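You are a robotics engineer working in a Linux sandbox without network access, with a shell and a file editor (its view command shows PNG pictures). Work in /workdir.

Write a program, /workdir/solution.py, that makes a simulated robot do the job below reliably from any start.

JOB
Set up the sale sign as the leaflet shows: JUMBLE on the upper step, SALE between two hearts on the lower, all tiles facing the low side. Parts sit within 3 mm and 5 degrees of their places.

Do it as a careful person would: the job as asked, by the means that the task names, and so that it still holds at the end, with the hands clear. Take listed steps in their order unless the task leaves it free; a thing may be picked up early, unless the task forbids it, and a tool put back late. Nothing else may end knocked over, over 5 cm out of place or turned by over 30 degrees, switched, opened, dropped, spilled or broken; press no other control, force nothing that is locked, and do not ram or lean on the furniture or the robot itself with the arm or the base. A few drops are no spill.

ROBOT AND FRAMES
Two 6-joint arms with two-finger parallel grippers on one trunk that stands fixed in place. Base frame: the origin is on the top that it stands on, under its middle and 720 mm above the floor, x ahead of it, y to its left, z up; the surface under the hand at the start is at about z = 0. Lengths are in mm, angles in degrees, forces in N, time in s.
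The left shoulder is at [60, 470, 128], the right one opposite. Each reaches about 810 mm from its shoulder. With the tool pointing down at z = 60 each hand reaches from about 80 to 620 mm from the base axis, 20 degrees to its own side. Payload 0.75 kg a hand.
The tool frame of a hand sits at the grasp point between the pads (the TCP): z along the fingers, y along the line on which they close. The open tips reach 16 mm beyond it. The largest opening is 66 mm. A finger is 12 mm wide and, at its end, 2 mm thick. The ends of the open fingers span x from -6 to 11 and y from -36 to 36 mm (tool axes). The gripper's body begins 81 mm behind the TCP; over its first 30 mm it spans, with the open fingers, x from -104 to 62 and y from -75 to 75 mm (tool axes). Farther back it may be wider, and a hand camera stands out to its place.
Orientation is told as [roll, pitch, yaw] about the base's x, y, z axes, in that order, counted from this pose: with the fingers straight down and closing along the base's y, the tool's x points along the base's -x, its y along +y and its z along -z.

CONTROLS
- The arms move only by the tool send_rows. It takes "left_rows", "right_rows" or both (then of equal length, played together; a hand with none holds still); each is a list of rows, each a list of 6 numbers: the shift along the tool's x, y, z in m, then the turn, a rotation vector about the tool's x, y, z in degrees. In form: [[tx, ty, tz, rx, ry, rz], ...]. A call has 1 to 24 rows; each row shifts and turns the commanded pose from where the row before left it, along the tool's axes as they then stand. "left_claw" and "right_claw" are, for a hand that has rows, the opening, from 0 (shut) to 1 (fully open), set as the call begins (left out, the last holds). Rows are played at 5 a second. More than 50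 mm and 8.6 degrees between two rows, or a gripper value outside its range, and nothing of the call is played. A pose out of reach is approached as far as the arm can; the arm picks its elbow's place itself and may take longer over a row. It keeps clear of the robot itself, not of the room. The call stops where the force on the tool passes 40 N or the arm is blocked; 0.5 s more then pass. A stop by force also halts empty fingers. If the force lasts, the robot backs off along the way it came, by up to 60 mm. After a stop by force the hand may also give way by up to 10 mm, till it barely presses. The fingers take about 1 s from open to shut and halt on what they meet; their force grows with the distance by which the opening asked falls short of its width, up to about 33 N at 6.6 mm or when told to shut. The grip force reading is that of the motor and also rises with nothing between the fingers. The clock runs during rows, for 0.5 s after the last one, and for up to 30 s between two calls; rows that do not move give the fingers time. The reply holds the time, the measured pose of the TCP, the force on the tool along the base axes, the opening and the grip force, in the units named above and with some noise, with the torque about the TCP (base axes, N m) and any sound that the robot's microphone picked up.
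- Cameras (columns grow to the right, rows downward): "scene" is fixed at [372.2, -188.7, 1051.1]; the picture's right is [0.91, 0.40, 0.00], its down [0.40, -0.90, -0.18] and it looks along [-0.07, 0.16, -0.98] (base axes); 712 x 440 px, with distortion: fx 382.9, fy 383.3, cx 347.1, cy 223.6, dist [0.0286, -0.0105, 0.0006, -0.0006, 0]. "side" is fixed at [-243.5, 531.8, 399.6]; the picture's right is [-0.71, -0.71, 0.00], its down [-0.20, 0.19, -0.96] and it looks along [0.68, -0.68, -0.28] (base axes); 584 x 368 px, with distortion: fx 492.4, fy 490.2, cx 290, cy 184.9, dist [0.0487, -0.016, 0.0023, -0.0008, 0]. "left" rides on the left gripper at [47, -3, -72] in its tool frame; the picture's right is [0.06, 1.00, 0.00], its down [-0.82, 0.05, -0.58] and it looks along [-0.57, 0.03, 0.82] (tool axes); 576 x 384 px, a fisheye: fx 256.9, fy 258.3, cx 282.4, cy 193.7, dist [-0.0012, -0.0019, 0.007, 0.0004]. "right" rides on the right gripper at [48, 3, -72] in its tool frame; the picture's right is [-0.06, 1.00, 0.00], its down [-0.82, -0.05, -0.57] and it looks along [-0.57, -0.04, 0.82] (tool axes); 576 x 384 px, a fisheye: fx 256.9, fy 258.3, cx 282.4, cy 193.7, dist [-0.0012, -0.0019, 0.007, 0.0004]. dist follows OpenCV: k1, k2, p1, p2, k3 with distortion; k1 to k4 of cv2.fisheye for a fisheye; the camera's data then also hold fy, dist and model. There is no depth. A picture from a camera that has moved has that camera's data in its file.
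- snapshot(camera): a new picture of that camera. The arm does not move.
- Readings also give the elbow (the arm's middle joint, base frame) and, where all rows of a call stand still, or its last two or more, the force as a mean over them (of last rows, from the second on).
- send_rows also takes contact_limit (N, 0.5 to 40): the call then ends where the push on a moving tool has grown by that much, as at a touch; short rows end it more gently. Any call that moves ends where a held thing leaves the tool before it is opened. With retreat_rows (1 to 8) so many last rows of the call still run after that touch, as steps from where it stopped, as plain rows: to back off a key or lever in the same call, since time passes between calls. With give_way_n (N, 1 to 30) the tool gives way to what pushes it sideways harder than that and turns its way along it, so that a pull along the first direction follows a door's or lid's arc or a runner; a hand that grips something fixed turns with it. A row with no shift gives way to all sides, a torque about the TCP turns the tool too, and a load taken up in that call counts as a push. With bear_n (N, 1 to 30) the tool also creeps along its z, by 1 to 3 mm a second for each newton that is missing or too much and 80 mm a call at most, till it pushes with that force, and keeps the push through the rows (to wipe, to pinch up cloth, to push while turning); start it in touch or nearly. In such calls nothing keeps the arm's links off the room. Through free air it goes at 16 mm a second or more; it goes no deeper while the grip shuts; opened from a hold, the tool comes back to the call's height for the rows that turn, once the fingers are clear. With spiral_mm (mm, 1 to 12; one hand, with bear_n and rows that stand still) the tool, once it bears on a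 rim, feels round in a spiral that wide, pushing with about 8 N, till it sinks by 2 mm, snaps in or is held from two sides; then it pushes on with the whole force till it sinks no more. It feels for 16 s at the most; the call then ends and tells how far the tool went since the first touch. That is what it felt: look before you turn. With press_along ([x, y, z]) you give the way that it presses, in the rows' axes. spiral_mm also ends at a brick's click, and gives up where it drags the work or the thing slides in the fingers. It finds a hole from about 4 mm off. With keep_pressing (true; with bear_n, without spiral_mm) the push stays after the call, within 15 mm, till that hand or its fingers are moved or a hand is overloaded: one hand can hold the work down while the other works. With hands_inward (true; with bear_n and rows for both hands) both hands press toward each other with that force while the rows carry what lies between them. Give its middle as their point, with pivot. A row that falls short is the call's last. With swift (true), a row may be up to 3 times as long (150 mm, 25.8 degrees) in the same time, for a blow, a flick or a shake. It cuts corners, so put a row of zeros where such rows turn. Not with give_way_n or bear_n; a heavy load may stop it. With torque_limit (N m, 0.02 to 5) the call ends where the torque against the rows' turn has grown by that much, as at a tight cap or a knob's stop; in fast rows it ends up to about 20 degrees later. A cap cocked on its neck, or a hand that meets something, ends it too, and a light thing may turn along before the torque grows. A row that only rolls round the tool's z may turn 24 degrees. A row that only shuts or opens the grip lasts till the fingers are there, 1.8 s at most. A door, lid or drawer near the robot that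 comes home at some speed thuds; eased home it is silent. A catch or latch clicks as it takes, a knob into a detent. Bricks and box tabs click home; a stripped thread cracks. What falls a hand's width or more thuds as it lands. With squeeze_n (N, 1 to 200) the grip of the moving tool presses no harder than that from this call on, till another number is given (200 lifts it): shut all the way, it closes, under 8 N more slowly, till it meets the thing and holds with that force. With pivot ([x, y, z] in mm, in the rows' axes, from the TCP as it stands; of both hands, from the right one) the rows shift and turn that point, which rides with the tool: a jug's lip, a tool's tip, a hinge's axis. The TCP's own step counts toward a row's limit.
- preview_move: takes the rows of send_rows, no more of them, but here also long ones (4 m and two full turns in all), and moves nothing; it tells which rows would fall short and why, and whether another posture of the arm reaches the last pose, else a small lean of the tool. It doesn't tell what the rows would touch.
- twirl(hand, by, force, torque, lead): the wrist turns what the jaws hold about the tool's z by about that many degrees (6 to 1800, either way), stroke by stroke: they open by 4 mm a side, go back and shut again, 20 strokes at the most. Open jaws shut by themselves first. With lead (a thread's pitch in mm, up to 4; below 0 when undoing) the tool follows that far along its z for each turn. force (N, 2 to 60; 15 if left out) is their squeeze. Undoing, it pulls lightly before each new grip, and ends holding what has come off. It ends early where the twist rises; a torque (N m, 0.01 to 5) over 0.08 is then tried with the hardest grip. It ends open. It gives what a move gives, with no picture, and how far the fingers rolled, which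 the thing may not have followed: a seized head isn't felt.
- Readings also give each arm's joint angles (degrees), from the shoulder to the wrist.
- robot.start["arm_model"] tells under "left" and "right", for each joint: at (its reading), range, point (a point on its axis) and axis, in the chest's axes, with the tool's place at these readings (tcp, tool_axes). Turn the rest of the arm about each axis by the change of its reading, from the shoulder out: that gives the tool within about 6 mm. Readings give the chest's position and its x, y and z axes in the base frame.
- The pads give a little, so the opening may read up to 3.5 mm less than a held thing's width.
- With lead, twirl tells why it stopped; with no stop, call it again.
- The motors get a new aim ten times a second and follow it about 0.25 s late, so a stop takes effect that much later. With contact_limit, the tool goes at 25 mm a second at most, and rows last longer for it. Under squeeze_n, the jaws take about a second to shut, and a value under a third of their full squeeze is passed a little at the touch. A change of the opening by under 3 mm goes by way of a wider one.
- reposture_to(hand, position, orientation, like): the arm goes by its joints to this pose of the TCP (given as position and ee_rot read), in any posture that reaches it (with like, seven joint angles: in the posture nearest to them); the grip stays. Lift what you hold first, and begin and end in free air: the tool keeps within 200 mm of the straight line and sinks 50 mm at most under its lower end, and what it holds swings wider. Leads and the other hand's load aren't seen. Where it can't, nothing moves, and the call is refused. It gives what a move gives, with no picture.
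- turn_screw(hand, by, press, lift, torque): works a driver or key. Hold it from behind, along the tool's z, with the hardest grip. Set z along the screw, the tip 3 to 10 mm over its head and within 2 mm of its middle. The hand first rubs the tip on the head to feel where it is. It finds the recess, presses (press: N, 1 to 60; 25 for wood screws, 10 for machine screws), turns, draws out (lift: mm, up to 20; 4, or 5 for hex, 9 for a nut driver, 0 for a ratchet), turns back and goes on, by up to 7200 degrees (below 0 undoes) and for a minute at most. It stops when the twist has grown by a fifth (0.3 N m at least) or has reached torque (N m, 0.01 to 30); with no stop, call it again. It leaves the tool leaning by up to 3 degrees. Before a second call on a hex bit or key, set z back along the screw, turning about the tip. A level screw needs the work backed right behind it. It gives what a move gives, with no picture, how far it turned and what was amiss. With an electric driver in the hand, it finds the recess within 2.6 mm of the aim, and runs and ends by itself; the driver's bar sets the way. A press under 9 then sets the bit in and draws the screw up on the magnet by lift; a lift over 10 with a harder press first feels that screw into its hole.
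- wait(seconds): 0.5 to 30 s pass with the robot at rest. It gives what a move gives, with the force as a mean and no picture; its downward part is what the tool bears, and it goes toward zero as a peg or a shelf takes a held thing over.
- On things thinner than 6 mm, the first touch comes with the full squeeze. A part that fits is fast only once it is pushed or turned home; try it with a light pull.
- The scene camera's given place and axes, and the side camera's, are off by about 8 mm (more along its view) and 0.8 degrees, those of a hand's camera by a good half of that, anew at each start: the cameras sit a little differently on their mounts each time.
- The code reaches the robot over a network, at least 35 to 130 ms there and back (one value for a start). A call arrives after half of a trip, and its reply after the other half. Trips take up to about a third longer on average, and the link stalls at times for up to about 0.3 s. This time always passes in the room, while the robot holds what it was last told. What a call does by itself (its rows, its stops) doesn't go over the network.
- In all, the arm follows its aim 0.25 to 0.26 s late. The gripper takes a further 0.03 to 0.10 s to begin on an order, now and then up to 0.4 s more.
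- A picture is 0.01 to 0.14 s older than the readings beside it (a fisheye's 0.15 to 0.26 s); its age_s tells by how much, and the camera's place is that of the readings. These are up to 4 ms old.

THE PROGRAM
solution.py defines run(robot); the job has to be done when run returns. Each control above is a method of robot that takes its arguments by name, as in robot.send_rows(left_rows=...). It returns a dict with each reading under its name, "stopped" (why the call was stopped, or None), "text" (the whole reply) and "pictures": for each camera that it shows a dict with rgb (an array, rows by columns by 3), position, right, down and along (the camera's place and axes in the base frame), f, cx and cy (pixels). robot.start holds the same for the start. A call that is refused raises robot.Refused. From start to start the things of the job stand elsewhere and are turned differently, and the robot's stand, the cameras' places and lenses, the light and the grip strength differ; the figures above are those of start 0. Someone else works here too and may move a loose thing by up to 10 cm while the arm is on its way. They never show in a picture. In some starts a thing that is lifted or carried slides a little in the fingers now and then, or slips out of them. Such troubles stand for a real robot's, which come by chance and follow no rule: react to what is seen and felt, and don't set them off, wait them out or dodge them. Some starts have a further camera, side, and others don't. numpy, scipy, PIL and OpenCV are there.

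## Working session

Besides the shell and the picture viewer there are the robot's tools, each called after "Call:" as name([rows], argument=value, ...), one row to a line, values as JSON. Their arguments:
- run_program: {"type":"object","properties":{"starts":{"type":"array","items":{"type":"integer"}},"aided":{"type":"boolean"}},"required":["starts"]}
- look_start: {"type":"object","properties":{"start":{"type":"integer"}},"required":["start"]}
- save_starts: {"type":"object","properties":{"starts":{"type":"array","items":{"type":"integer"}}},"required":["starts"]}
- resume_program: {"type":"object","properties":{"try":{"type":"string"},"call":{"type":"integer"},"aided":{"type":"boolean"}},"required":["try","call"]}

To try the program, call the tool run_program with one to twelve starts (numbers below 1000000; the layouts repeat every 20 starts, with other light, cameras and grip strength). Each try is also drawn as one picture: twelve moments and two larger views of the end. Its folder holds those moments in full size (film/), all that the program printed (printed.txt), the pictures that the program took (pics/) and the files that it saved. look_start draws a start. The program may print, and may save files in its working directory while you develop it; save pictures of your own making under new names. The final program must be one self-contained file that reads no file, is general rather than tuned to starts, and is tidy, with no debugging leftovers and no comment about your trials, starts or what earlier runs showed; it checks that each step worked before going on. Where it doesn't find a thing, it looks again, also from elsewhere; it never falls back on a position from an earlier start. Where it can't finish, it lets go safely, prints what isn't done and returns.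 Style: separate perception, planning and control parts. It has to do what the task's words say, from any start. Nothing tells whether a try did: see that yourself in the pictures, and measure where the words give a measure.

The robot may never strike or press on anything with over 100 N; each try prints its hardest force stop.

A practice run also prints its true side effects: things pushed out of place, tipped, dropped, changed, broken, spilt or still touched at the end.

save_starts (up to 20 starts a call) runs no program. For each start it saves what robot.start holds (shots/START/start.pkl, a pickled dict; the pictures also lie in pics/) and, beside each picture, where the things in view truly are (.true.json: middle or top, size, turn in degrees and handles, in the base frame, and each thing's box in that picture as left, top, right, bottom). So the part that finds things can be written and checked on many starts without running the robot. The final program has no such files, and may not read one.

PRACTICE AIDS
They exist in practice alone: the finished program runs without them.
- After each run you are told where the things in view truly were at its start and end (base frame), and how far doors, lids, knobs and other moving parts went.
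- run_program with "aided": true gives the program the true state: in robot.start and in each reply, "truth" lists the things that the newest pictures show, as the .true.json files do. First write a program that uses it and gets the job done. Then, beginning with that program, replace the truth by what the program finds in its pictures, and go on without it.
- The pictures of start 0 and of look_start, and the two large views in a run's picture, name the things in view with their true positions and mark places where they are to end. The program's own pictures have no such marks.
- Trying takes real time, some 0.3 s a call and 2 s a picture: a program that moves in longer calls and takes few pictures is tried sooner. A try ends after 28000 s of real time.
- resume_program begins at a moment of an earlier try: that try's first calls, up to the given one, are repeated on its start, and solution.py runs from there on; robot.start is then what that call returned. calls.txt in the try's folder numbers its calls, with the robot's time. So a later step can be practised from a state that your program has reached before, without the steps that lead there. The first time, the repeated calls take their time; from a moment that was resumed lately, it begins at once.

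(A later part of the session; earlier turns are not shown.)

```bash
cd /workdir && cat src/39_scene.py src/50_plan.py
```

```text
# ======================================================================================
# Perception: what is where
# ======================================================================================

# The half turns that leave a tile's shape as it is, and how they change the signs of face and top.
HALF_TURNS = [(np.eye(4), 1, 1), (frame(rotation=turn(2, 180)), -1, 1),
              (frame(rotation=turn(0, 180)), 1, -1), (frame(rotation=turn(1, 180)), -1, -1)]


@dataclass(eq=False)
class Tile:
    """All that is known of one tile. `face` and `top` tell how sure the pose's x and z senses are."""
    pose: np.ndarray
    precision: float = 0.0
    colour_costs: dict = field(default_factory=dict)
    face: float = 0.0
    top: float = 0.0
    trust: float = 0.0
    looks: int = 0      # pictures taken just to read its face
    pocket: Pocket = None

    @property
    def colour(self):
        return min(self.colour_costs, key=self.colour_costs.get)

    @property
    def box(self):
        return Box(self.pose, TILE_HALF)

    @property
    def upright(self):
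        return self.pose[2, 2] > 0.9

    def take_in(self, sighting):
        half_turn, face_sign, top_sign = min(HALF_TURNS, key=lambda entry: angle_between(self.pose, sighting.pose @ entry[0]))
        change = untwist(inverse(self.pose) @ sighting.pose @ half_turn)
        earlier = 0.25 * self.precision
        self.pose = self.pose @ twist(change * sighting.precision / (sighting.precision + earlier))
        self.precision = sighting.precision + earlier
        self.trust = min(self.trust + sighting.quality - 0.6, 1.0)
        for name, cost in sighting.colour_costs.items():
            self.colour_costs[name] = self.colour_costs.get(name, 0) + cost * sighting.quality
        self.face += face_sign * sighting.face
        self.top += top_sign * sighting.top
        self.face_forward()

    def face_forward(self):
        """Turns the pose by a half turn, if need be, so that it agrees with the evidence."""
        for half_turn, face_sign, top_sign in HALF_TURNS:
            if self.face * face_sign >= 0 and self.top * top_sign >= 0:
                self.pose, self.face, self.top = self.pose @ half_turn, abs(self.face), abs(self.top)
                break

    def matches(self, sighting):
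        turned = min(angle_between(self.pose, sighting.pose @ half_turn) for half_turn, _, _ in HALF_TURNS)
        return distance(self.pose, sighting.pose) < 12 and turned < 15


def levelled(pose, eye):
    """The stand's pose, turned about the eye till it is level, and set on the table."""
    axis = np.cross(pose[:3, 2], [0, 0, 1])
    swing = twist([0, 0, 0, *(unit(axis) * np.degrees(np.arcsin(np.linalg.norm(axis))))])
    pose = frame(eye) @ swing @ frame(-eye) @ pose
    return frame((*pose[:2, 3], 0), turn(2, heading(pose[:, 0])))


def laid_level(pose, floor=BOARD_TOP):
    """The pose that a tile takes when it is let go near this one."""
    axis = np.abs(pose[2, :3]).argmax()
    across = np.cross(pose[:3, axis] * np.sign(pose[2, axis]), [0, 0, 1])
    rotation = twist([0, 0, 0, *(unit(across) * np.degrees(np.arcsin(np.linalg.norm(across))))])[:3, :3] @ pose[:3, :3]
    return frame((*pose[:2, 3], floor + TILE_HALF[axis]), rotation)


class Scene:
    """The stand, the board and the tiles, in the frame that both arms are calibrated to."""

    def __init__(self):
        self.stand = None
        self.board = None
        self.tiles = []
        self.gone = []      # tiles that are no longer where they were, and have not shown up elsewhere

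    def tile_in(self, pocket):
        return next((tile for tile in self.tiles if tile.pocket == pocket), None)

    def loose_tiles(self):
        return [tile for tile in self.tiles if tile.pocket is None]

    def fixed_boxes(self):
        return [*stand_boxes(self.stand), *(tile.box for tile in self.tiles if tile.pocket)]

    def tile_boxes(self, without=None):
        return [tile.box for tile in self.tiles if tile is not without]

    def candidates(self, colour):
        """The loose tiles of that colour, the surest first."""
        tiles = [tile for tile in self.loose_tiles() if tile.colour == colour]
        return sorted(tiles, key=lambda tile: (-min(tile.trust, 0.45), np.linalg.norm(tile.pose[:2, 3] - self.stand[:2, 3])))

    def lacking(self):
        """The colours of which fewer tiles are known than the sign needs."""
        known = [tile.colour for tile in self.tiles if tile.trust > 0.12]
        needed = [pocket.colour for pocket in POCKETS]
        return [colour for colour in dict.fromkeys(needed) if known.count(colour) < needed.count(colour)]

    def last_seen(self, colour):
        return next((tile.pose[:3, 3] for tile in reversed(self.gone) if tile.colour == colour), None)

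    def add(self, sighting):
        tile = Tile(sighting.pose)
        tile.take_in(sighting)
        self.tiles.append(tile)
        self.gone = [other for other in self.gone if other.colour != tile.colour]
        return tile

    def doubt(self, tile, amount):
        tile.trust -= amount
        if tile.trust < 0 and tile in self.tiles:
            self.tiles.remove(tile)
            if tile.colour in self.lacking():
                self.gone.append(tile)

    def open_pockets(self):
        return [pocket for pocket in POCKETS if not self.tile_in(pocket)]

    def fit_stand(self, picture, prior, held=(), without=None):
        return see_stand(picture, self.stand, prior, self.open_pockets(), [*self.tile_boxes(without), *held])

    def discover_stand(self, picture, prior):
        """Seeks the stand all over the picture; True if it was found."""
        rough = rough_stand(picture)
        if rough is None:
            return False
        prior = prior + slide_covariance(picture.pose, rough, 10, 2)
        fits = []
        for guess in (rough, rough @ frame(rotation=turn(2, 180))):
            seated = [Box(guess @ tile.pocket.seat, TILE_HALF) for tile in self.tiles if tile.pocket]
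            fits.append(see_stand(picture, guess, prior, self.open_pockets(), seated))
        fit = max(fits, key=lambda fit: fit.matched)
        if not is_stand(fit, 0.68):
            return False
        self.move_stand(levelled(picture.pose @ fit.pose, picture.eye))
        return True

    def note_stand(self, picture, fit):
        """Follows a small slide of the stand, as far as the fit can tell it."""
        seen = inverse(picture.pose) @ self.stand
        slides = untwist(seen @ twist(0.01 * np.eye(6)[[0, 1, 5]]) @ inverse(seen)) * 100
        weight = inverse(fit.covariance + np.diag(Calibration.MODEL_NOISE ** 2))
        x, y, angle = np.linalg.solve(slides @ weight @ slides.T + np.diag([2.0, 2.0, 40.0]),
                                      slides @ weight @ untwist(fit.pose @ inverse(seen)))
        self.move_stand(self.stand @ frame((x, y, 0), turn(2, angle)))

    def move_stand(self, stand):
        self.stand = stand
        for tile in self.tiles:
            if tile.pocket:
                tile.pose = stand @ tile.pocket.seat

    def note_tiles(self, picture, centre, radius, rests=(UPRIGHT,), floor=BOARD_TOP, held=None):
        """Brings the tiles within the radius up to date; returns those that were seen."""
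        in_hand = [Box(held.pose, TILE_HALF + 2)] if held else []
        sightings = find_tiles(picture, centre, radius, self.board, [*self.fixed_boxes(), *in_hand], rests, floor)
        seen = []
        for sighting in sightings:
            tile = next((tile for tile in self.loose_tiles() if tile not in seen and tile.matches(sighting)), None)
            if tile:
                tile.take_in(sighting)
                seen.append(tile)
            elif sighting.quality > 0.7:
                seen.append(self.add(sighting))
        for tile in self.loose_tiles():
            if tile not in seen and tile is not held and np.linalg.norm(tile.pose[:2, 3] - centre[:2]) < radius:
                self.look_for(tile, picture, seen, in_hand)
        return seen

    def look_for(self, tile, picture, seen, in_hand):
        """A tile that should show but wasn't among those seen: fits it where it was, else doubts it."""
        boxes = [*self.fixed_boxes(), *in_hand, *(other.box for other in seen)]
        crowded_out = any(other.box.clearance(place(tile.pose, TILE_POINTS)).min() < -3 and other.trust > tile.trust - 0.7
                          for other in seen)
        upper_face = place(tile.pose, TILE_POINTS)
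        upper_face = upper_face[upper_face[:, 2] > upper_face[:, 2].max() - 3]
        if not crowded_out:
            if not picture.shows(upper_face, boxes, 2).all() or distance(tile.pose, picture.pose) > 340:
                return
            white = board_white(picture, self.board, boxes)
            shifts = [(0, 0, -3), (0, 0, 3), *itertools.product((-8, -4, 0, 4, 8), (-6, 0, 6), [0])]
            sightings = [sight_tile(picture, tile.pose @ frame(shift), white, boxes, tile.colour) for shift in shifts]
            sightings = [each for each in sightings if each and each.quality > 0.62 and tile.matches(each)]
            if sightings:
                tile.take_in(max(sightings, key=lambda sighting: sighting.quality))
                seen.append(tile)
                return
        self.doubt(tile, 2 if crowded_out else 0.35)

    def check_seat(self, tile, picture):
        """Whether the tile sits as it should; None if the picture can't tell.

        A tile that plainly doesn't is noted as loose again, as it was seen, or as gone.
        """
        seat = self.stand @ tile.pocket.seat
        boxes = [*self.tile_boxes(tile), *(Box(box.pose, box.half - 1.5) for box in stand_boxes(self.stand))]
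        fit = fit_tile(picture, seat, (1.5, 1.5, 3, 3, 3, 2), boxes)
        self.last_fit = (fit, untwist(inverse(seat) @ fit.pose), None, None)
        if fit.tried < 30:
            return None
        if fit.share < 0.6:
            fits = [fit_tile(picture, raised(seat, height), (2, 2, 3, 6, 6, 3), boxes) for height in (5, 10, 14)]
            fit = max(fits, key=lambda other: other.share)
        if fit.share < 0.6 or (fit.share < 0.75 and distance(fit.pose, seat) > 4):
            costs = colour_costs(picture, seat, board_white(picture, self.board, boxes), boxes)
            if costs is None or costs[tile.colour] < min(costs.values()) + 1:
                return None
            tile.pocket = None
            self.doubt(tile, 2)
            return False
        face, top = read_glyph(picture, fit.pose, boxes)
        self.last_fit = (fit, untwist(inverse(seat) @ fit.pose), face, top)
        if distance(fit.pose, seat) < 4 and angle_between(fit.pose, seat) < 7 and min(face, top) > -0.7:
            return True
        tile.pocket, tile.pose, tile.precision = None, fit.pose, 0.0
        tile.face, tile.top = (evidence if evidence < -0.7 else 2.0 for evidence in (face, top))
        tile.face_forward()
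        return False


def see_held_tile(picture, mount, tile_in_tool):
    """Fits the tile in the fingers, where it may have slid or turned; the fit's pose is in the camera's axes."""
    into_camera = inverse(mount)
    spread = np.diag([4, 0.6, 4, 0.6, 5, 0.6])

    def edges_at(pose):
        edges, facing = rounded_edges(pose)
        return edges.only(facing.max(1) > 0.06)

    def fit_from(x, z, angle):
        guess = into_camera @ twist([x, 0, z, 0, angle, 0]) @ tile_in_tool
        return fit_edges(picture, guess, edges_at, into_camera, spread ** 2, (10, 6, 4, 2.5, 2))

    fit = fit_from(0, 0, 0)
    if fit.share < 0.8:
        others = [fit_from(*start) for start in itertools.product((-4, 0, 4), (0, 6, 12), (-16, -8, 0, 8, 16))]
        fit = max([fit, *others], key=lambda other: other.matched - 0.4 * other.tried + 3 * (other is fit))
    return fit

# ======================================================================================
# Planning
# ======================================================================================

JOINT_LOWS = np.array([-160, -90, 36, -100, 12, -169])
JOINT_HIGHS = np.array([160, 66, 150, 100, 121, 169])
TRUNK = Box(frame((40, 0, 300)), np.array([55.0, 55.0, 300.0]))
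HOVER = 42.0        # how far over a grasp or a set-down the hand pauses to look
SEAT_OPENING = 28.0     # to let go of a tile between the rows
PLAY = 11.0         # room between each open finger and the tile


def tool_pose(position, yaw, tilt=0.0):
    """Fingers down; a positive tilt lowers the camera's side of the hand."""
    return frame(position, turn(2, yaw) @ TOOL_DOWN @ turn(1, -np.asarray(tilt, float)))


@dataclass(frozen=True, eq=False)
class Grip:
    """How a tile is held: the tool's pose in the tile's frame, and the width between the fingers."""
    pose: np.ndarray
    width: float

    @property
    def opening(self):
        return min(self.width + 2 * PLAY, FULL_OPENING)

    def slid_to(self, pose):
        """The grip after the fingers have shut from that pose in the tile's frame and squared the tile."""
        change = untwist(inverse(self.pose) @ pose)
        return Grip(self.pose @ twist(change * [1, 0, 1, 0, 1, 0]), self.width)

    @classmethod
    def of(cls, axis, sense, angle):
        """Closing along the tile's x (0) or y (1) axis, turned about it by the angle from over the top."""
        closing = sense * np.eye(3)[axis]
        approach = twist([0, 0, 0, *(closing * -angle)])[:3, :3] @ [0, 0, -1]
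        rotation = np.array([np.cross(closing, approach), closing, approach]).T
        point = np.clip(-approach * [16, 16, 40], [-11, -9, -18], [11, 9, 18]) - 2 * rotation[:, 0]
        return cls(frame(point, rotation), 2 * TILE_HALF[axis])


# For a pocket the camera is on the reader's right, where the pockets are still open.
SEATING_GRIPS = [Grip.of(0, -1, angle) for angle in (0, 5, 10, 15, 20, -5, -10, -15, -20)]
ALL_GRIPS = [Grip.of(axis, sense, angle) for axis in (0, 1) for sense in (-1, 1) for angle in np.arange(-180, 180, 7.5)]


# A tile goes into its pocket leaning, one corner first, and is righted while that corner is drawn into
# the pocket's corner. Each row: the tile's corner from the pocket's (x, y, z), the lean about y and about x.
ENTRY_LOOK = [(4, 3.5, 24, 17, 13)]
ENTRY_APPROACH = [(4, 3.5, 18, 16.2, 12.5), (4, 3.5, 12, 15.5, 12), (4, 3.5, 6, 14.8, 11.5)]
ENTRY_CATCH = [(4, 3.5, 2, 14.3, 11.2), (4, 3.5, -1.5, 14, 11), (3.5, 2.5, -3.5, 13.4, 10.6), (1.5, 0.5, -4.5, 12.4, 10),
               (-0.3, -1.2, -5.5, 11, 9), (-1.2, -2, -7, 9.5, 7.5)]
ENTRY_HOME = [(-1.2, -2, -9, 7.5, 5.8), (-0.9, -1.4, -11, 5.2, 4), (-0.3, -0.6, -13, 3, 2.2), (0.4, 0.3, -14.5, 1, 0.8),
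              (0.75, 0.7, -15.5, 0, 0)]
LEADING_CORNER = frame(-TILE_HALF)


def pocket_corner(stand, pocket):
    return stand @ frame(pocket.mouth - [TILE_HALF[0] + 0.75, POCKET_HALF_WIDTH, 0])


def entry_tools(stand, pocket, grip, rows, firmness=0.0):
    """The tool poses for rows of the entry; firmness draws the corner that many mm farther, and deeper."""
    rows = np.array(rows, float)
    corners = rows[:, :3] - firmness * (rows[:, :1] < 0) * [0.5, 1, 0.3]
    leaning = frame(corners, turn(1, -rows[:, 3]) @ turn(0, rows[:, 4]))
    return pocket_corner(stand, pocket) @ leaning @ inverse(LEADING_CORNER) @ grip.pose


@dataclass
class Move:
    """One pick and place: to the pocket, or to a free spot from which the tile can be taken better."""
    hand: str
    grip: Grip
    goal: np.ndarray
    to_pocket: bool


class Planner:
    def __init__(self, scene, calibrations):
        self.scene, self.calibrations = scene, calibrations

    def obstacles(self, without=None):
        board = self.scene.board
        leaflet = board @ frame((BOARD_HALF[0] + 8, 0, 0), turn(1, 33)) @ frame((20, 0, 165))
        return [*stand_boxes(self.scene.stand), *self.scene.tile_boxes(without), TRUNK,
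                Box(leaflet, np.array([20.0, BOARD_HALF[1], 165.0]))]

    def joints(self, hand, tools):
        """Joint angles for the tool pose(s); NaN where the arm would be near a limit."""
        joints = self.calibrations[hand].joints(tools)
        within = ((joints > JOINT_LOWS) & (joints < JOINT_HIGHS)).all(-1, keepdims=True)
        return np.where(within, joints, np.nan)

    def strain(self, hand, tools):
        """How awkward the pose(s) are for the arm; infinite when out of reach."""
        joints = self.joints(hand, tools)
        lean = np.degrees(np.arccos(np.clip(-tools[..., 2, 2], -1, 1)))
        cost = (np.maximum(58 - joints[..., 2], 0) / 12) ** 2 + (lean / 20) ** 2 + (joints[..., 5] / 200) ** 4
        return np.where(np.isnan(cost) | (lean > 61), np.inf, cost)

    @staticmethod
    def clearance(tools, points, boxes, enough=25.0):
        """The least distance between the boxes and the points, carried to the tool pose(s)."""
        points = place(tools, points).reshape(-1, 3)
        least = enough
        for box in boxes:
            reach = np.abs(box.pose[:3, :3]) @ box.half + enough
            near = points[(np.abs(points - box.pose[:3, 3]) < reach).all(1)]
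            if len(near):
                least = min(least, box.clearance(near).min())
        return least

    def room_to_grip(self, tool, opening, boxes, rise=HOVER):
        """The open hand's clearance on its way down to a pose; the fingertips may come close to the board."""
        points = hand_points(opening)
        over_board = place(tool, points)[:, 2] - BOARD_TOP + np.where(points[:, 2] > -20, 9, 0)
        tools = np.array([raised(tool, height) for height in np.linspace(0, rise, 4)])
        return min(self.clearance(tools, points, boxes), over_board.min())

    def grip_cost(self, hand, tile_pose, grip, boxes, rise=HOVER, opening=None):
        tool = tile_pose @ grip.pose
        cost = self.strain(hand, np.array([tool, raised(tool, rise)])).max()
        if np.isfinite(cost):
            room = self.room_to_grip(tool, opening or grip.opening, boxes, rise)
            cost += np.inf if room < 2 else (max(12 - room, 0) / 4) ** 2
        return cost

    def seating_cost(self, hand, pocket, grip, boxes):
        """The right hand is preferred: the entry leans toward its shoulder."""
        stand = self.scene.stand
        cost = self.grip_cost(hand, stand @ pocket.seat, grip, boxes, opening=SEAT_OPENING)
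        if np.isfinite(cost):
            leaning = entry_tools(stand, pocket, grip, [ENTRY_LOOK[0], ENTRY_CATCH[2]])
            if np.isinf(self.strain(hand, leaning)).any() or self.clearance(leaning, hand_points(grip.width), boxes) < 4:
                return np.inf
        return cost + (6 if hand == "left" else 0)

    def seating_costs(self, tile, pocket):
        boxes = self.obstacles(tile)
        costs = {(hand, grip): self.seating_cost(hand, pocket, grip, boxes)
                 for hand in self.calibrations for grip in SEATING_GRIPS}
        return {way: cost for way, cost in costs.items() if np.isfinite(cost)}

    def best_seating(self, tile_pose, seating_costs, boxes):
        """The cheapest way to take a tile from that pose straight to its pocket: cost, hand, grip."""
        best = (np.inf, None, None)
        for (hand, grip), cost in sorted(seating_costs.items(), key=lambda item: item[1]):
            if cost < best[0]:
                cost += self.grip_cost(hand, tile_pose, grip, boxes)
                best = min(best, (cost, hand, grip), key=lambda way: way[0])
        return best

    def free_spots(self, boxes):
        """Points on the board with room round them."""
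        grid = np.stack(np.meshgrid(np.arange(-140, 141, 20), np.arange(-330, 331, 30), BOARD_TOP + 20), -1)
        spots = place(self.scene.board, grid.reshape(-1, 3))
        boxes = [*boxes, *(tile.box for tile in self.scene.gone if tile.pose[2, 3] < 50)]
        return spots[np.all([box.clearance(spots) > 46 for box in boxes], 0), :2]

    def is_free(self, goal, grip, tile):
        """Whether the tile, and the hand that lets go of it, have room at the goal."""
        boxes = self.obstacles(tile)
        return min(self.clearance(goal, TILE_POINTS, boxes), self.room_to_grip(goal @ grip.pose, grip.opening, boxes) + 8) > 8

    def next_move(self, tile, pocket):
        """The next pick and place that brings the tile toward its pocket; None if there is none."""
        boxes = self.obstacles(tile)
        seating_costs = self.seating_costs(tile, pocket)
        cost, hand, grip = self.best_seating(tile.pose, seating_costs, boxes)
        if cost < 12 and (hand == "right" or not any(way[0] == "right" for way in seating_costs)):
            return Move(hand, grip, self.scene.stand @ pocket.seat, True)
        picks = [(self.grip_cost(hand, tile.pose, grip, boxes) + grip.width / 16, hand, grip)
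                 for hand in self.calibrations for grip in ALL_GRIPS]
        picks = [pick for pick in picks if np.isfinite(pick[0])]
        if tile.pose[2, 2] < -0.7:
            return self.move_aside(tile, picks, (ON_SIDE, ON_SIDE.T))
        return self.move_aside(tile, picks, (UPRIGHT,), seating_costs) or self.move_aside(tile, picks, (UPRIGHT,))

    def move_aside(self, tile, picks, rests, seating_costs=None):
        """The cheapest move by one of the picks (cost, hand, grip) that lays the tile on a free spot.

        With seating costs, it has to be a spot from which the tile can go straight to its pocket.
        """
        boxes = self.obstacles(tile)
        yaws = np.arange(-180, 180, 30) + heading(self.scene.stand[:, 0])
        goals = np.array([frame((*spot, BOARD_TOP + rest_height(rest)), turn(2, yaw) @ rest)
                          for spot in self.free_spots(boxes) for yaw in yaws for rest in rests])
        if not picks or not len(goals) or seating_costs == {}:
            return None
        carrying = np.linalg.norm(goals[:, :2, 3] - tile.pose[:2, 3], axis=1) / 300
        onward = np.min([cost + self.strain(hand, raised(goals @ grip.pose, HOVER))
                         for (hand, grip), cost in seating_costs.items()], 0) if seating_costs else 0
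        estimates = np.array([cost + carrying + onward + self.strain(hand, raised(goals @ grip.pose, HOVER))
                              for cost, hand, grip in picks])
        best = (np.inf, None)
        for index in np.argsort(estimates, axis=None)[:400]:
            if estimates.flat[index] >= best[0]:
                break
            (cost, hand, grip), goal = picks[index // len(goals)], goals[index % len(goals)]
            cost += self.grip_cost(hand, goal, grip, boxes) + carrying[index % len(goals)]
            if cost < best[0] and seating_costs:
                cost += self.best_seating(goal, seating_costs, boxes)[0]
            if cost < best[0]:
                best = (cost, Move(hand, grip, goal, False))
        return best[1]

    def line(self, hand, start, end, step=12.0):
        """Joint angles along the straight way between two tool poses; None if the arm can't follow it."""
        change = untwist(inverse(start) @ end)
        count = int(max(np.linalg.norm(change[:3]) / step, np.linalg.norm(change[3:]) / 4)) + 1
        path = self.calibrations[hand].joints(start @ twist(np.linspace(0, 1, count + 1)[1:, None] * change))
        return None if np.isnan(path).any() else path

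    def lifted(self, hand, tool, height):
        """Joint angles with the tool at that height at least, drawn toward the shoulder as far as need be."""
        inward = unit((self.calibrations[hand].foot[:3, 3] - tool[:3, 3]) * [1, 1, 0])
        shifts = np.arange(0, 121, 10)[:, None] * inward + [0, 0, max(height - tool[2, 3], 0)]
        joints = self.calibrations[hand].joints(frame(shifts) @ tool)
        good = joints[:, 2] > JOINT_LOWS[2] - 4
        return joints[good.argmax()] if good.any() else None

    def within_reach(self, hand, tool):
        joints = self.lifted(hand, tool, 0)
        return tool if joints is None else self.calibrations[hand].tool(joints)

    def route(self, hand, start, goal, points, boxes):
        """Joint paths (up, across, down) from joint angles to a tool pose: the lowest that keeps clear."""
        calibration = self.calibrations[hand]
        end, begin = calibration.joints(goal), calibration.tool(start)
        if np.isnan(end).any():
            return None
        board, tile_tops = (Box(frame((0, 0, top - 500)), np.array([2000.0, 2000.0, 500.0]))
                            for top in (BOARD_TOP, BOARD_TOP + 2 * TILE_HALF[2]))
        best = (-np.inf, None)
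        for height in (0, 125, 150, 175, 200, 225, 260):
            up, down = self.lifted(hand, begin, height), self.lifted(hand, goal, height)
            if up is None or down is None:
                break
            legs = [self.line(hand, begin, calibration.tool(up)), between(up, down),
                    self.line(hand, calibration.tool(down), goal)]
            if any(leg is None for leg in legs):
                continue
            rooms = [self.clearance(calibration.tool(leg), points, [*boxes, floor])
                     for leg, floor in zip(legs, (board, tile_tops, board))]
            room = min(rooms[0] + 14, rooms[1], rooms[2] + 8)
            if room > best[0]:
                best = (room, [leg for leg, first in zip(legs, (start, up, down)) if np.abs(leg[-1] - first).max() > 0.05])
            if room >= 18:
                break
        return best[1] if best[0] > 4 else None

    def viewpoint(self, joints, point, bearings, slants, reach, without=None):
        """Hand and tool pose from which the camera sees the point; None if there is none.

        It looks along one of the bearings, by one of the slants from straight down, and from that far.
        Earlier bearings and slants are preferred.
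        """
        boxes, options = self.obstacles(without), []
        for hand, bearing, slant, off_axis in itertools.product(joints, bearings, slants, (12, 22, 32, 42, 52)):
            eye = point - turn(2, bearing) @ turn(1, -slant) @ [0, 0, -reach]
            tool = tool_pose((0, 0, 0), bearing, slant - off_axis)
            tool[:3, 3] = eye - tool[:3, :3] @ self.calibrations[hand].mount[:3, 3]
            cost = self.strain(hand, tool) + np.abs(self.joints(hand, tool) - joints[hand]).max() / 90
            if np.isfinite(cost):
                cost += (max(off_axis - 22, 0) / 25) ** 2 + 4 * hidden_by(boxes, eye, point[None], 8)[0]
                options.append((cost + 0.3 * list(bearings).index(bearing) + slants.index(slant), hand, tool))
        for _, hand, tool in sorted(options, key=lambda option: option[0]):
            if self.clearance(tool, hand_points(FULL_OPENING), self.obstacles()) > 18 and tool[2, 3] > 108:
                return hand, tool
        return None


def between(start, end, step=3.5):
    """Joint angles on the straight way in joint space, without the start."""
    count = int(np.abs((end - start) * [1, 1, 1, 0.5, 0.5, 0.25]).max() / step) + 1
    return start + np.linspace(0, 1, count + 1)[1:, None] * (end - start)
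```

```bash
cd /workdir && cat src/60_control.py src/70_job.py
```

```text
# ======================================================================================
# Control
# ======================================================================================

class Mishap(Exception):
    """A step did not go as planned."""


class Arm:
    """One arm, moved by joint angles. Its joints trail their aim by friction, which is made up for."""

    STILL = [0.0] * 6

    def __init__(self, robot, hand):
        self.robot, self.hand = robot, hand
        self.kinematics = Kinematics(robot.start, hand)
        self.read(robot.start)
        self.aim = self.joints
        self.tile, self.grip = None, None
        # Reading less aim, of a joint that rises and of one that falls.
        self.lags = np.array([[-0.15, -0.45, -0.6, -0.15, -0.1, -0.3], [0.12, 1.4, 0.3, 0.15, 0.4, 0.25]])
        given_mount = inverse(tool_reading(robot.start, hand)) @ Picture(robot.start["pictures"][hand]).pose
        self.calibration = Calibration(self.kinematics, given_mount)

    def read(self, reply):
        self.joints = self.kinematics.joints(tool_reading(reply, self.hand))
        self.opening = reply[f"{self.hand}_width"]

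    @property
    def tool(self):
        return self.calibration.tool(self.joints)

    def rest(self):
        self.read(self.robot.wait(seconds=0.5))

    def spans(self, width):
        """Whether the shut fingers stand as far apart as on a thing of that width."""
        return abs(self.opening - (width - 1.5)) < 3.5

    def picture(self, data=None):
        """A picture by the hand's camera, taken once the arm is at rest; or the given one."""
        if data is None:
            self.rest()
            data = self.robot.snapshot(camera=self.hand)["pictures"][self.hand]
        picture = Picture(data)
        picture.joints, picture.pose = self.joints, self.calibration.camera(self.joints)
        picture.mask_fingers(self.calibration.mount, self.opening)
        return picture

    def send(self, rows, opening=None, **options):
        """Plays the rows; returns why they were stopped, or None."""
        if opening is not None:
            options[f"{self.hand}_claw"] = float(np.clip(opening / FULL_OPENING, 0, 1))
        for first in range(0, len(rows), 24):
            reply = self.robot.send_rows(**{f"{self.hand}_rows": rows[first:first + 24]}, **options)
            self.read(reply)
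            if reply["stopped"]:
                self.aim = self.joints
                return reply["stopped"]
        return None

    def rows_through(self, aims):
        rows = []
        for start, end in zip([self.aim, *aims], aims):
            for count in itertools.count(1):
                poses = self.kinematics.tool(np.linspace(start, end, count + 1))
                steps = untwist(inverse(poses[:-1]) @ poses[1:])
                if np.linalg.norm(steps[:, :3], axis=1).max() < 45 and np.linalg.norm(steps[:, 3:], axis=1).max() < 8.4:
                    break
            rows += (steps * [0.001, 0.001, 0.001, 1, 1, 1]).tolist()
        return rows

    def follow(self, path, opening=None, touching=False):
        """Moves through the joint angles. A joint that has nowhere to go keeps its aim."""
        aims, aim, at, run = [], self.aim, self.joints, np.zeros(6)
        for joints in path:
            step = np.where(np.abs(joints - at) > 0.08, joints - at, 0)
            at, run = at + step, np.where(run * step < 0, step, run + step)
            aim = np.where(step != 0, joints - np.where(step > 0, *self.lags), aim)
            aims.append(aim)
        rows = self.rows_through(aims)
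        self.aim = aim
        stopped = self.send(rows, opening)
        if stopped:
            raise Mishap(f"the {self.hand} arm was stopped: {stopped}")
        if not touching:
            news = np.clip(self.joints - aim - self.lags, -1, 1)
            self.lags += 0.5 * news * np.array([run > 0.6, run < -0.6])

    def settle(self, tool, tolerance=2.0, tries=2):
        """Closes in on a nearby tool pose, moving only the joints that are well off."""
        goal = self.calibration.joints(tool)
        for _ in range(tries):
            if distance(self.tool, tool) < tolerance and angle_between(self.tool, tool) < tolerance:
                break
            off = np.abs(goal - self.joints) > np.array([0.15, 0.15, 0.2, 0.3, 0.3, 0.6])
            self.follow([np.where(off, goal, self.joints)])

    def set_opening(self, opening):
        self.send([self.STILL], opening)


# ======================================================================================
# The job
# ======================================================================================

# Hand poses in the stand's frame that show the stand from several sides and the tiles at each end.
SURVEY = {"left": [((-85, 270, 230), 0, 0), ((60, 330, 240), -90, 0), ((-90, 170, 210), -60, 15)],
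          "right": [((-10, -20, 210), 90, 15), ((-60, -90, 200), 30, -10), ((60, -330, 240), 90, 0),
                    ((-85, -270, 230), 0, 0)]}
# Hand poses over the table, to the hand's own side, from which to seek the stand.
OVERVIEWS = [((330, 130, 260), 0), ((260, 200, 280), -45), ((400, 250, 260), -45), ((300, 330, 280), 0)]
ALL_ROUND = list(range(0, 360, 45))
SURE = 0.7      # enough evidence for a tile's face or top


class Job:
    def __init__(self, robot):
        self.robot = robot
        self.arms = {hand: Arm(robot, hand) for hand in ("right", "left")}
        self.scene = Scene()
        self.planner = Planner(self.scene, {hand: arm.calibration for hand, arm in self.arms.items()})
        self.surveyed = False
        self.stand_in_doubt = False
        self.sought = set()     # lacking colours that a whole search did not turn up

    # ---- moving about ----

    def drive(self, arm, tool, opening=None):
        """Takes the hand to a pose by a way that keeps clear of everything known."""
        points = hand_points(max(arm.opening, opening or 0))
        if arm.tile:
            points = np.vstack([points, place(inverse(arm.grip.pose), TILE_POINTS)])
        legs = self.planner.route(arm.hand, arm.joints, tool, points, self.planner.obstacles(arm.tile))
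        if legs is None:
            raise Mishap(f"no clear way for the {arm.hand} hand")
        for leg in legs:
            arm.follow(leg, opening if leg is legs[-1] else None)
        if opening and abs(arm.opening - opening) > 1.5:
            arm.set_opening(opening)

    def travel(self, arm, tool, opening=None):
        """Drives there, after the other hand has made way."""
        for other in self.arms.values():
            if other is not arm and distance(other.tool, tool) < 400:
                self.park(other)
        self.drive(arm, tool, opening)

    def park(self, arm):
        parked = tool_pose(arm.calibration.foot[:3, 3] + [260, 0, 230], 0)
        if distance(arm.tool, parked) > 40:
            self.drive(arm, parked)

    def go_straight(self, arm, tool, step=12.0, **options):
        path = self.planner.line(arm.hand, arm.tool, tool, step)
        if path is None:
            raise Mishap(f"the {arm.hand} hand cannot reach there")
        arm.follow(path, **options)

    def rise(self, arm, height, step=12.0):
        self.go_straight(arm, raised(arm.tool, height), step)

    # ---- looking ----

    def look(self, arm, data=None):
        """A picture from the hand. Where the stand shows, it teaches the arm's calibration.

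        Once the work has begun the stand may creep, so from then on its place is learnt too.
        """
        picture, calibration, scene = arm.picture(data), arm.calibration, self.scene
        held = [] if arm.tile is None else [Box(arm.tool @ inverse(arm.grip.pose), TILE_HALF + 2)]
        slide = slide_covariance(picture.pose, scene.stand, 1.0, 0.3) * self.surveyed
        fit = scene.fit_stand(picture, calibration.camera_covariance(picture.joints) + slide, held, arm.tile)
        picture.last_fit = fit
        if is_stand(fit):
            calibration.learn_camera(picture.joints, scene.stand @ inverse(fit.pose), fit.covariance + slide)
            picture.pose = calibration.camera(picture.joints)
            picture.stand = picture.pose @ fit.pose
            if self.surveyed:
                scene.note_stand(picture, fit)
        elif is_no_stand(fit):
            self.stand_in_doubt = True
        return picture

    def view(self, point, bearings, slants, reach, without=None):
        """A picture of the point by whichever hand can take it; None if neither can."""
        joints = {hand: arm.joints for hand, arm in self.arms.items() if arm.tile is None}
        choice = self.planner.viewpoint(joints, point, bearings, slants, reach, without)
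        if choice is None:
            return None
        arm = self.arms[choice[0]]
        self.travel(arm, choice[1], FULL_OPENING)
        return self.look(arm)

    def find_mount(self, arm):
        """Learns how the camera sits on the hand, from the fingers' outline against the table."""
        calibration = arm.calibration
        mount = see_mount(arm.picture(self.robot.start["pictures"][arm.hand]), calibration.given_mount, arm.opening)
        for yaw in (25, -50, 25):
            if mount is None:
                self.go_straight(arm, frame(arm.tool[:3, 3], turn(2, yaw) @ arm.tool[:3, :3]))
                mount = see_mount(arm.picture(), calibration.given_mount, arm.opening)
        if mount:
            calibration.learn_mount(*mount)

    def discover_stand(self, arm, data=None):
        picture = arm.picture(data)
        return self.scene.discover_stand(picture, arm.calibration.camera_covariance(picture.joints))

    def seek_stand(self):
        """Looks for the stand from over the table, with either hand in turn."""
        for ((x, y, z), yaw), arm in itertools.product(OVERVIEWS, self.arms.values()):
            side = 1 if arm.hand == "left" else -1
            tool = tool_pose((x, side * y, z), side * yaw)
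            if self.scene.board is None:
                self.go_straight(arm, tool)
            else:
                self.travel(arm, tool, FULL_OPENING)
            if (self.surveyed and self.look(arm).stand is not None) or self.discover_stand(arm):
                self.stand_in_doubt = False
                return
        raise Mishap("the stand is not to be seen")

    def get_bearings(self):
        """Finds stand, board and tiles, and calibrates both arms on the way."""
        scene = self.scene
        for arm in self.arms.values():
            self.find_mount(arm)
        if not any(self.discover_stand(arm) for arm in self.arms.values()):
            self.seek_stand()
        pictures = []
        for arm in self.arms.values():
            arm.calibration.anchor = scene.stand
            pictures.append((arm, self.look(arm)))
        scene.board = board_under([picture for _, picture in pictures], scene.stand)
        for hand, views in SURVEY.items():
            arm = self.arms[hand]
            for view in views:
                try:
                    self.travel(arm, self.planner.within_reach(hand, scene.stand @ tool_pose(*view)))
                except Mishap:
                    continue
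                pictures.append((arm, self.look(arm)))
        for arm, picture in pictures:
            picture.pose = arm.calibration.camera(picture.joints)
        scene.board = board_under([picture for _, picture in pictures], scene.stand)
        for _, picture in pictures:
            scene.note_tiles(picture, picture.middle(), 230)
        for tile in scene.tiles:
            if not tile.upright and tile.top < 2:
                tile.pose = tile.pose @ frame(rotation=turn(0, 180))
            tile.top = 2.0
        scene.gone.clear()
        self.surveyed = True

    def read_face(self, tile):
        """Looks at the tile's broad side, to tell its face from its back and its top from its foot."""
        normal = tile.pose[:3, 0]
        if abs(normal[2]) > 0.7:
            bearings, slants = ALL_ROUND, (15, 30)
        else:
            offsets = np.roll([0, 25, -25, 45, -45], -2 * tile.looks)
            sides = (0,) if tile.face > SURE else (0, 180)
            bearings, slants = [heading(normal) + side + offset for offset in offsets for side in sides], (45, 32)
        tile.looks += 1
        picture = self.view(tile.pose[:3, 3], bearings, slants, 190, tile)
        if picture is not None:
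            self.scene.note_tiles(picture, tile.pose[:3, 3], 130, (resting(tile.pose),))

    def search(self, colour):
        """Looks over the board, the likeliest places first, till the lacking tile shows."""
        scene = self.scene
        grid = np.array(list(itertools.product((-110, 0, 110), (-280, -140, 0, 140, 280), [BOARD_TOP + 20])))
        points, near = list(place(scene.board, grid)), scene.last_seen(colour)
        if near is None:
            points.sort(key=lambda point: -np.linalg.norm(point - scene.stand[:3, 3]))
        else:
            points = [np.array([*near[:2], BOARD_TOP + 20]), *sorted(points, key=lambda point: np.linalg.norm(point - near))]
        for point in points:
            picture = self.view(point, ALL_ROUND, (15, 30), 250)
            if picture is not None:
                scene.note_tiles(picture, point, 170, (UPRIGHT, FLAT, ON_SIDE))
                if colour not in scene.lacking():
                    return
        self.sought.add(colour)

    def inspect(self):
        """Looks at the sign from the low side; a tile that doesn't sit right is noted as loose again."""
        scene = self.scene
        for along in (96, 0, -96):
            point = place(scene.stand, np.array([[0, along, UPPER.top]]))[0]
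            bearings = [heading(scene.stand[:, 0]) + offset for offset in (0, 15, -15, 30, -30)]
            picture = self.view(point, bearings, (48, 40, 32), 210)
            for tile in list(scene.tiles):
                if picture is not None and tile.pocket and abs(tile.pocket.mouth[1] - along) < POCKET_PITCH:
                    scene.check_seat(tile, picture)

    # ---- handling tiles ----

    def take(self, arm, tile, grip):
        """Grips the tile and lifts it. Returns False, with nothing touched, if things aren't as they were."""
        expected = tile.pose
        self.travel(arm, raised(expected @ grip.pose, HOVER), grip.opening)
        if tile not in self.scene.note_tiles(self.look(arm), expected[:3, 3], 110, (resting(expected),)):
            self.scene.doubt(tile, 0.7)
            return False
        tool = tile.pose @ grip.pose
        cramped = self.planner.room_to_grip(tool, grip.opening, self.planner.obstacles(tile)) < 0
        if cramped or self.stand_in_doubt or angle_between(tile.pose, expected) > 20:
            return False
        arm.settle(raised(tool, HOVER), 3.0)
        self.go_straight(arm, tool)
        if distance(arm.tool, tool) < 14:
            arm.settle(tool, 3.0)
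        if distance(arm.tool, tool) > 8:
            raise Mishap("the fingers did not get round the tile")
        in_hand = inverse(tile.pose) @ arm.tool
        arm.set_opening(0)
        if not arm.spans(grip.width):
            raise Mishap(f"the fingers closed to {arm.opening} mm")
        arm.tile, arm.grip = tile, grip.slid_to(in_hand)
        self.rise(arm, 30)
        return True

    def sight_held(self, arm):
        """Looks at the held tile and corrects the grip by what shows; returns the picture."""
        picture = self.look(arm)
        fit = see_held_tile(picture, arm.calibration.mount, inverse(arm.grip.pose))
        if fit.share < 0.5 or not arm.spans(arm.grip.width):
            raise Mishap("the tile doesn't show in the fingers")
        arm.grip = Grip(inverse(arm.calibration.mount @ fit.pose), arm.grip.width)
        arm.tile.pose = arm.tool @ inverse(arm.grip.pose)
        return picture

    def release(self, arm, opening):
        """Lets go and rises clear of the tile."""
        tile = arm.tile
        tile.pose, tile.precision = arm.tool @ inverse(arm.grip.pose), 0.0
        arm.set_opening(opening)
        arm.tile = None
        self.rise(arm, HOVER)

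    def set_down(self, arm, goal):
        """Lays the held tile on the board, after a look that the place is still free."""
        tile, tool = arm.tile, goal @ arm.grip.pose
        self.travel(arm, self.planner.within_reach(arm.hand, raised(frame(-25 * tool[:3, 0] * [1, 1, 0]) @ tool, 85)))
        self.scene.note_tiles(self.sight_held(arm), goal[:3, 3], 90, held=tile)
        tool = goal @ arm.grip.pose
        if self.stand_in_doubt or not self.planner.is_free(goal, arm.grip, tile):
            raise Mishap("the place for the tile is no longer free")
        self.drive(arm, raised(tool, 25))
        arm.settle(raised(tool, 25), 3.0, 1)
        self.go_straight(arm, raised(tool, -1), 7, touching=True)
        if distance(arm.tool, tool) > 9:
            raise Mishap("the tile did not get down to the board")
        self.release(arm, arm.grip.opening)
        tile.pose = laid_level(tile.pose)

    def enter(self, arm, pocket, firmness):
        """One go at the pocket; True if the tile is home. Firmness draws it harder into the corner."""
        self.travel(arm, entry_tools(self.scene.stand, pocket, arm.grip, ENTRY_LOOK)[0])
        stand = self.sight_held(arm).stand
        if self.stand_in_doubt:
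            raise Mishap("the stand doesn't show where it was")
        stand = self.scene.stand if stand is None else stand

        def follow(rows, touching):
            joints = arm.calibration.joints(entry_tools(stand, pocket, arm.grip, rows, firmness))
            if np.isnan(joints).any():
                raise Mishap("the pocket is out of reach")
            arm.follow(joints, touching=touching)
            self.corner = (inverse(pocket_corner(stand, pocket)) @ arm.tool @ inverse(arm.grip.pose) @ LEADING_CORNER)[:3, 3]
            self.note_corner()
            return -self.corner[2]

        follow(ENTRY_APPROACH, False)
        if follow(ENTRY_CATCH, True) > 0.8 and follow(ENTRY_HOME, True) > 11:
            return True
        self.rise(arm, 25, 6)
        return False

    def note_corner(self):
        pass

    def seat(self, arm, pocket):
        """Brings the held tile into its pocket, lets go and checks how it sits."""
        over_pocket = entry_tools(self.scene.stand, pocket, arm.grip, ENTRY_LOOK)[0]
        self.travel(arm, self.planner.within_reach(arm.hand, raised(over_pocket, UPPER.top + 30 - pocket.step.top)))
        self.sight_held(arm)
        if self.stand_in_doubt:
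            raise Mishap("the stand doesn't show where it was")
        if not any(self.enter(arm, pocket, firmness) for firmness in (0, 0, 1, 1.5)):
            raise Mishap("the tile did not go in")
        tile = arm.tile
        self.release(arm, SEAT_OPENING)
        tile.pose, tile.pocket = self.scene.stand @ pocket.seat, pocket
        self.scene.check_seat(tile, self.look(arm))

    def put_aside(self, arm):
        """Lays the held tile on a free spot, upright if the grip allows."""
        for rests in ((UPRIGHT,), (FLAT, FLAT.T, ON_SIDE, ON_SIDE.T, HEAD_DOWN)):
            move = self.planner.move_aside(arm.tile, [(0, arm.hand, arm.grip)], rests)
            if move:
                return self.set_down(arm, move.goal)
        raise Mishap("there is no place to lay the tile down")

    def clear_hand(self, arm):
        """After a mishap: notes a tile that is lost, lays down one that is held, and raises the hand."""
        arm.rest()
        if arm.tile:
            arm.tile.pose = arm.tool @ inverse(arm.grip.pose)
            if not arm.spans(arm.grip.width):
                self.scene.doubt(arm.tile, 2)
                arm.tile = None
        low = self.planner.clearance(arm.tool, hand_points(arm.opening), self.planner.obstacles()) < 10
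        if arm.tile is None and low and arm.opening < FULL_OPENING - 8:
            arm.set_opening(arm.opening + 8)
        if arm.tile or low:
            self.rise(arm, 35, 8)
        if arm.tile:
            self.put_aside(arm)

    # ---- the steps ----

    def advance(self, pocket):
        """The next step toward filling the pocket; False if there is none."""
        scene = self.scene
        lacking = [colour for colour in scene.lacking() if colour not in self.sought]
        tile = next(iter(scene.candidates(pocket.colour)), None)
        if self.stand_in_doubt:
            self.seek_stand()
        elif lacking:
            self.search(lacking[0])
        elif tile is None:
            return False
        elif tile.looks < 3 and (tile.face < SURE or (tile.top < SURE and tile.pose[2, 0] < 0.7)):
            self.read_face(tile)
        else:
            move = self.planner.next_move(tile, pocket)
            if move is None:
                return False
            arm = self.arms[move.hand]
            if self.take(arm, tile, move.grip):
                self.seat(arm, pocket) if move.to_pocket else self.set_down(arm, move.goal)
        return True

    def recover(self):
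        """Gets both hands empty and clear."""
        for arm in self.arms.values():
            for attempt in range(4):
                try:
                    self.stand_in_doubt, doubted = False, self.stand_in_doubt
                    self.clear_hand(arm)
                    break
                except Mishap as mishap:
                    print(f"Clearing the {arm.hand} hand: {mishap}")
                finally:
                    self.stand_in_doubt |= doubted

    def fill(self, pocket):
        for _ in range(16):
            try:
                if self.scene.tile_in(pocket) or not self.advance(pocket):
                    return
            except Mishap as mishap:
                print(f"{pocket}: {mishap}")
                self.recover()

    def work(self):
        self.get_bearings()
        for _ in range(3):
            self.sought.clear()
            for pocket in POCKETS:
                self.fill(pocket)
            self.inspect()
            if not self.scene.open_pockets():
                break
        for arm in self.arms.values():
            self.park(arm)
        undone = [str(pocket) for pocket in self.scene.open_pockets()]
        print("Not done: " + "; ".join(undone) if undone else "The sign is set up.")


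def run(robot):
    Job(robot).work()
```

```bash
cd /workdir && cat dev/devrun.py dev/rec.py dev/tools.py dev/v.py dev/ed.py; ls dev runs
```

```text
"""dev wrapper: runs lib.Job with diagnostics written to out.txt"""
import sys; sys.path.insert(0,'/workdir/dev')
import lib, traceback, builtins
from tools import *
from rec import Rec
F=None; RB=None
def log(*a): F.write(f'{RB.t:5.0f} '+' '.join(str(x) for x in a)+'\n'); F.flush()
def fmt(v): return ' '.join(f'{x:.1f}' for x in v)
def wrap(cls,name,before=None,after=None):
    f=getattr(cls,name)
    def g(self,*a,**k):
        if before: before(self,*a,**k)
        r=f(self,*a,**k)
        if after: after(self,r,*a,**k)
        return r
    setattr(cls,name,g)
def snap(j): RB.mark('state',n=sum(e[0]=='snapshot' for e in RB.log),state=pickle.dumps((j.scene,{h:(a.calibration,a.joints,a.opening,a.grip,a.tile and j.scene.tiles.index(a.tile)) for h,a in j.arms.items()})))
def install():
    lib.print=lambda *a: (log('PRINT',*a),builtins.print(*a))
    wrap(Job,'get_bearings',after=lambda j,r: (log('bearings',len(j.scene.tiles),'tiles',[len(a.calibration.sightings) for a in j.arms.values()],' '.join(f'{t.colour[:3]}:{t.trust:.1f}/{t.face:.1f}' for t in j.scene.tiles)),setattr(j,'stand0',j.scene.stand)))
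    wrap(Arm,'rest',after=lambda a,r: snap(JOB))
    def ini(j,r,*a):
        global JOB; JOB=j
    wrap(Job,'__init__',after=ini)
    def tk(j,arm,tile,grip): j._p=tile.pose
    wrap(Job,'take',before=tk,after=lambda j,r,arm,tile,grip: log('take',arm.hand,tile.colour,r,f'w{grip.width:.0f}/{arm.opening} moved',fmt(untwist(inverse(j._p)@tile.pose)[[0,1,5]]),'at',fmt(tile.pose[:3,3]),'off',fmt(untwist(inverse(grip.pose)@arm.grip.pose)[[0,2,4]]) if r else ''))
    def sh(j,arm): j._g=arm.grip.pose
    wrap(Job,'sight_held',before=sh,after=lambda j,p,arm: log('  held',fmt(untwist(inverse(j._g)@arm.grip.pose)[[0,2,4]]),f'stand {p.last_fit.matched}/{p.last_fit.tried}',fmt(untwist(inverse(j.stand0)@j.scene.stand)[[0,1,5]]),'local',fmt(untwist(inverse(j.scene.stand)@p.stand)[:3]) if p.stand is not None else ''))
    wrap(Job,'note_corner',after=lambda j,r: log('  corner',fmt(j.corner)))
    wrap(Job,'read_face',after=lambda j,r,t: log('read_face',t.colour,f'{t.face:.1f} {t.top:.1f}'))
    wrap(Job,'search',before=lambda j,c: log('search',c,j.scene.last_seen(c)),after=lambda j,r,c: log('  lacking',j.scene.lacking()))
    wrap(Job,'seek_stand',before=lambda j: log('seek_stand'),after=lambda j,r: log('  stand',fmt(j.scene.stand[:2,3])))
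    wrap(Job,'set_down',after=lambda j,r,arm,g: log('set_down',fmt(g[:3,3])))
    def cs(s,t,p): s._k=t.pocket
    wrap(Scene,'check_seat',before=cs,after=lambda s,r,t,p: log('  sits',s._k.letter,r,f'{s.last_fit[0].matched}/{s.last_fit[0].tried}',fmt(s.last_fit[1]),'glyph',fmt(s.last_fit[2:]) if s.last_fit[2] is not None else '',f'stand {p.last_fit.matched}/{p.last_fit.tried}'))
def run(robot,main=None):
    global F,RB
    F=open('out.txt','w'); RB=Rec(robot); install()
    try: (main or lib.run)(RB)
    except Exception: traceback.print_exc(file=F); print('EXCEPTION')
    RB.save(); F.close()
"""dev only: records calls, and prints against the truth"""
import pickle, time, numpy as np
class Rec:
    def __init__(s,robot): s.robot=robot; s.start=robot.start; s.Refused=robot.Refused; s.log=[('start',None,robot.start)]; s.truth=robot.start.get('truth'); s.t=0; s.last=None; s.limit=1150
    def __getattr__(s,n):
        def f(**k):
            r=getattr(s.robot,n)(**k); s.log.append((n,k,r))
            if 't' in r: s.t=r['t']; s.last=r
            if s.t>s.limit: raise TimeoutError('dev time limit')
            if r.get('truth'): s.truth=r['truth']
            return r
        return f
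    def mark(s,name,**k): s.log.append(('mark:'+name,k,None))
    def save(s): pickle.dump(s.log,open('log.pkl','wb'))
import sys,pickle,json,time; sys.path.insert(0,'/workdir/dev')
from lib import *
np.set_printoptions(linewidth=200,suppress=True,precision=2)
def truth(s):
    th={}
    for c in['scene','left','right','side']:
        for t in json.load(open(f'/workdir/shots/{s%20}/pics/000_{c}.true.json'))['things']: th[(t['name'],tuple(t['centre']))]=t
    return list(th.values())
def true_stand(T): c=[t for t in T if 'stand' in t['name']][0]; return frame((*c['centre'][:2],0),turn(2,c['yaw']+90))
def true_tiles(T): return [(t['name'].split()[0].replace('heart','white'),frame(t['centre'],turn(2,t['yaw']+90))) for t in T if 'tile' in t['name']]
def start(s): return pickle.load(open(f'/workdir/shots/{s}/start.pkl','rb'))
def canvas(p,sc=1,mask=True):
    im=p.rgb[...,::-1].copy()
    if mask: im[p.clear==0]=im[p.clear==0]*.6+(60,0,0)
    return cv2.resize(im.astype(np.uint8),None,fx=sc,fy=sc,interpolation=cv2.INTER_CUBIC)
def dots(im,uv,sc=1,col=(0,255,0)):
    for u in uv: cv2.circle(im,tuple(np.round(((u+.5)*sc-.5)*16).astype(int)),12,col,-1,cv2.LINE_AA,4)
def wire(im,p,T,half,sc=1,col=(0,255,0)):
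    C=np.array(list(itertools.product((-1,1),repeat=3)))
    for a,b in itertools.combinations(C,2):
        if abs(a-b).sum()==2:
            uv=(p.pixels(place(T,np.linspace(a*half,b*half,8)))+.5)*sc-.5; cv2.polylines(im,[np.round(uv*16).astype(np.int32)],False,col,1,cv2.LINE_AA,4)
def sheet(ims,n,name='/workdir/m1.png'):
    h=max(i.shape[0] for i in ims); w=max(i.shape[1] for i in ims); ims=[np.pad(i,((0,h-i.shape[0]),(0,w-i.shape[1]),(0,0))) for i in ims]
    ims=ims+[np.zeros_like(ims[0])]*((-len(ims))%n); cv2.imwrite(name,np.vstack([np.hstack(ims[i:i+n]) for i in range(0,len(ims),n)]))
def loadset(name='set1'):
    for s,h,i,p in pickle.load(open(f'/workdir/dev/{name}.pkl','rb')):
        q=Picture.__new__(Picture); q.__dict__.update(p.__dict__); q.rgb=p.rgb.astype(np.float32); q.clear=p.clear.astype(np.float32); yield s,h,i,q
class FakeRobot:
    def __init__(s,start): s.start=start
_L={}
def load(run):
    if run not in _L: _L.clear(); _L[run]=pickle.load(open(f'/workdir/runs/{run}/log.pkl','rb'))
    return _L[run]
def replay(run,only=None):
    """yields (index, time, job, arm, picture data, truth) for every snapshot of a logged run"""
    L=load(run); n=0; t=0; state=None
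    for i,(name,kw,r) in enumerate(L):
        if r and 't' in r: t=r['t']
        if name=='mark:state': state=kw['state']
        if name=='snapshot':
            n+=1; hand=kw['camera']
            if hand not in('left','right') or (only and not only(n,t)): continue
            j=Job(FakeRobot(L[0][2])); sc,arms=pickle.loads(state); j.scene=sc; j.surveyed=len(sc.tiles)>0
            for h,(c,q,o,g,ti) in arms.items():
                a=j.arms[h]; a.calibration,a.joints,a.opening,a.grip=c,q,o,g; a.tile=None if ti is None else sc.tiles[ti]
            j.planner=Planner(sc,{h:a.calibration for h,a in j.arms.items()})
            tr=r.get('truth') or next((e[2]['truth'] for e in L[i:] if e[2] and e[2].get('truth')),None)
            yield n,t,j,j.arms[hand],r['pictures'][hand],tr
def at(run,t):
    """the last snapshot at or before that time"""
    return list(replay(run,lambda n,tt: t-25<tt<=t+.6))[-1]
"""v.py run:t run:t ... : shows the pictures nearest those times with the scene's tiles"""
from tools import *
ims=[]
for a in sys.argv[1:]:
    run,ts=a.split(':')
    for t in ts.split(','):
        n,tt,j,arm,d,tr=at(run,float(t)); p=j.look(arm,d); im=canvas(p,1.3,False)
        for x in j.scene.tiles:
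            if x is not arm.tile and distance(x.pose,p.pose)<400: wire(im,p,x.pose,TILE_HALF,1.3)
        P=place(j.scene.stand,stand_edges([k for k in POCKETS if not j.scene.tile_in(k)]).points[::2]); dots(im,p.pixels(P[p.shows(P)]),1.3,(255,255,0))
        cv2.putText(im,f'{run} {tt:.0f} {arm.hand} {p.last_fit.matched}/{p.last_fit.tried}',(5,20),0,.6,(0,255,255),2); ims.append(im[:440,40:-40])
sheet(ims,min(3,len(ims)))
def sub(f,a,b):
    f='/workdir/'+f; s=open(f).read(); assert s.count(a)==1,(f,a,s.count(a)); open(f,'w').write(s.replace(a,b))
def between(f,a,b,new):
    f='/workdir/'+f; s=open(f).read(); assert s.count(a)==1,(f,a,s.count(a)); i=s.index(a); j=s.index(b,i+len(a)) if b else len(s); open(f,'w').write(s[:i]+new+s[j:])
dev:
__pycache__
ba0.py
ba1.py
ba_007_start0.pkl
ba_007_start11.pkl
base.py
cal1.pkl
cal1.py
cal2.py
cal3.pkl
cal3.py
col1.pkl
col1.py
devrun.py
ed.py
fing.py
fit0.py
fit1.py
fr1.py
gl1.py
lib.py
mkset.py
rec.py
set1.pkl
startposes.pkl
t1.py
t2.py
t_bear.py
t_plan.py
t_start.py
t_tiles.py
tools.py
v.py
x1.py
x2.py
x3.py

runs:
002_start5
003_start0
004_start4
004_start6
004_start7
005_start12
005_start4
006_start12
006_start4
006_start9
007_start0
007_start11
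007_start4
008_start0
008_start1
008_start11
008_start2
008_start3
008_start4
```

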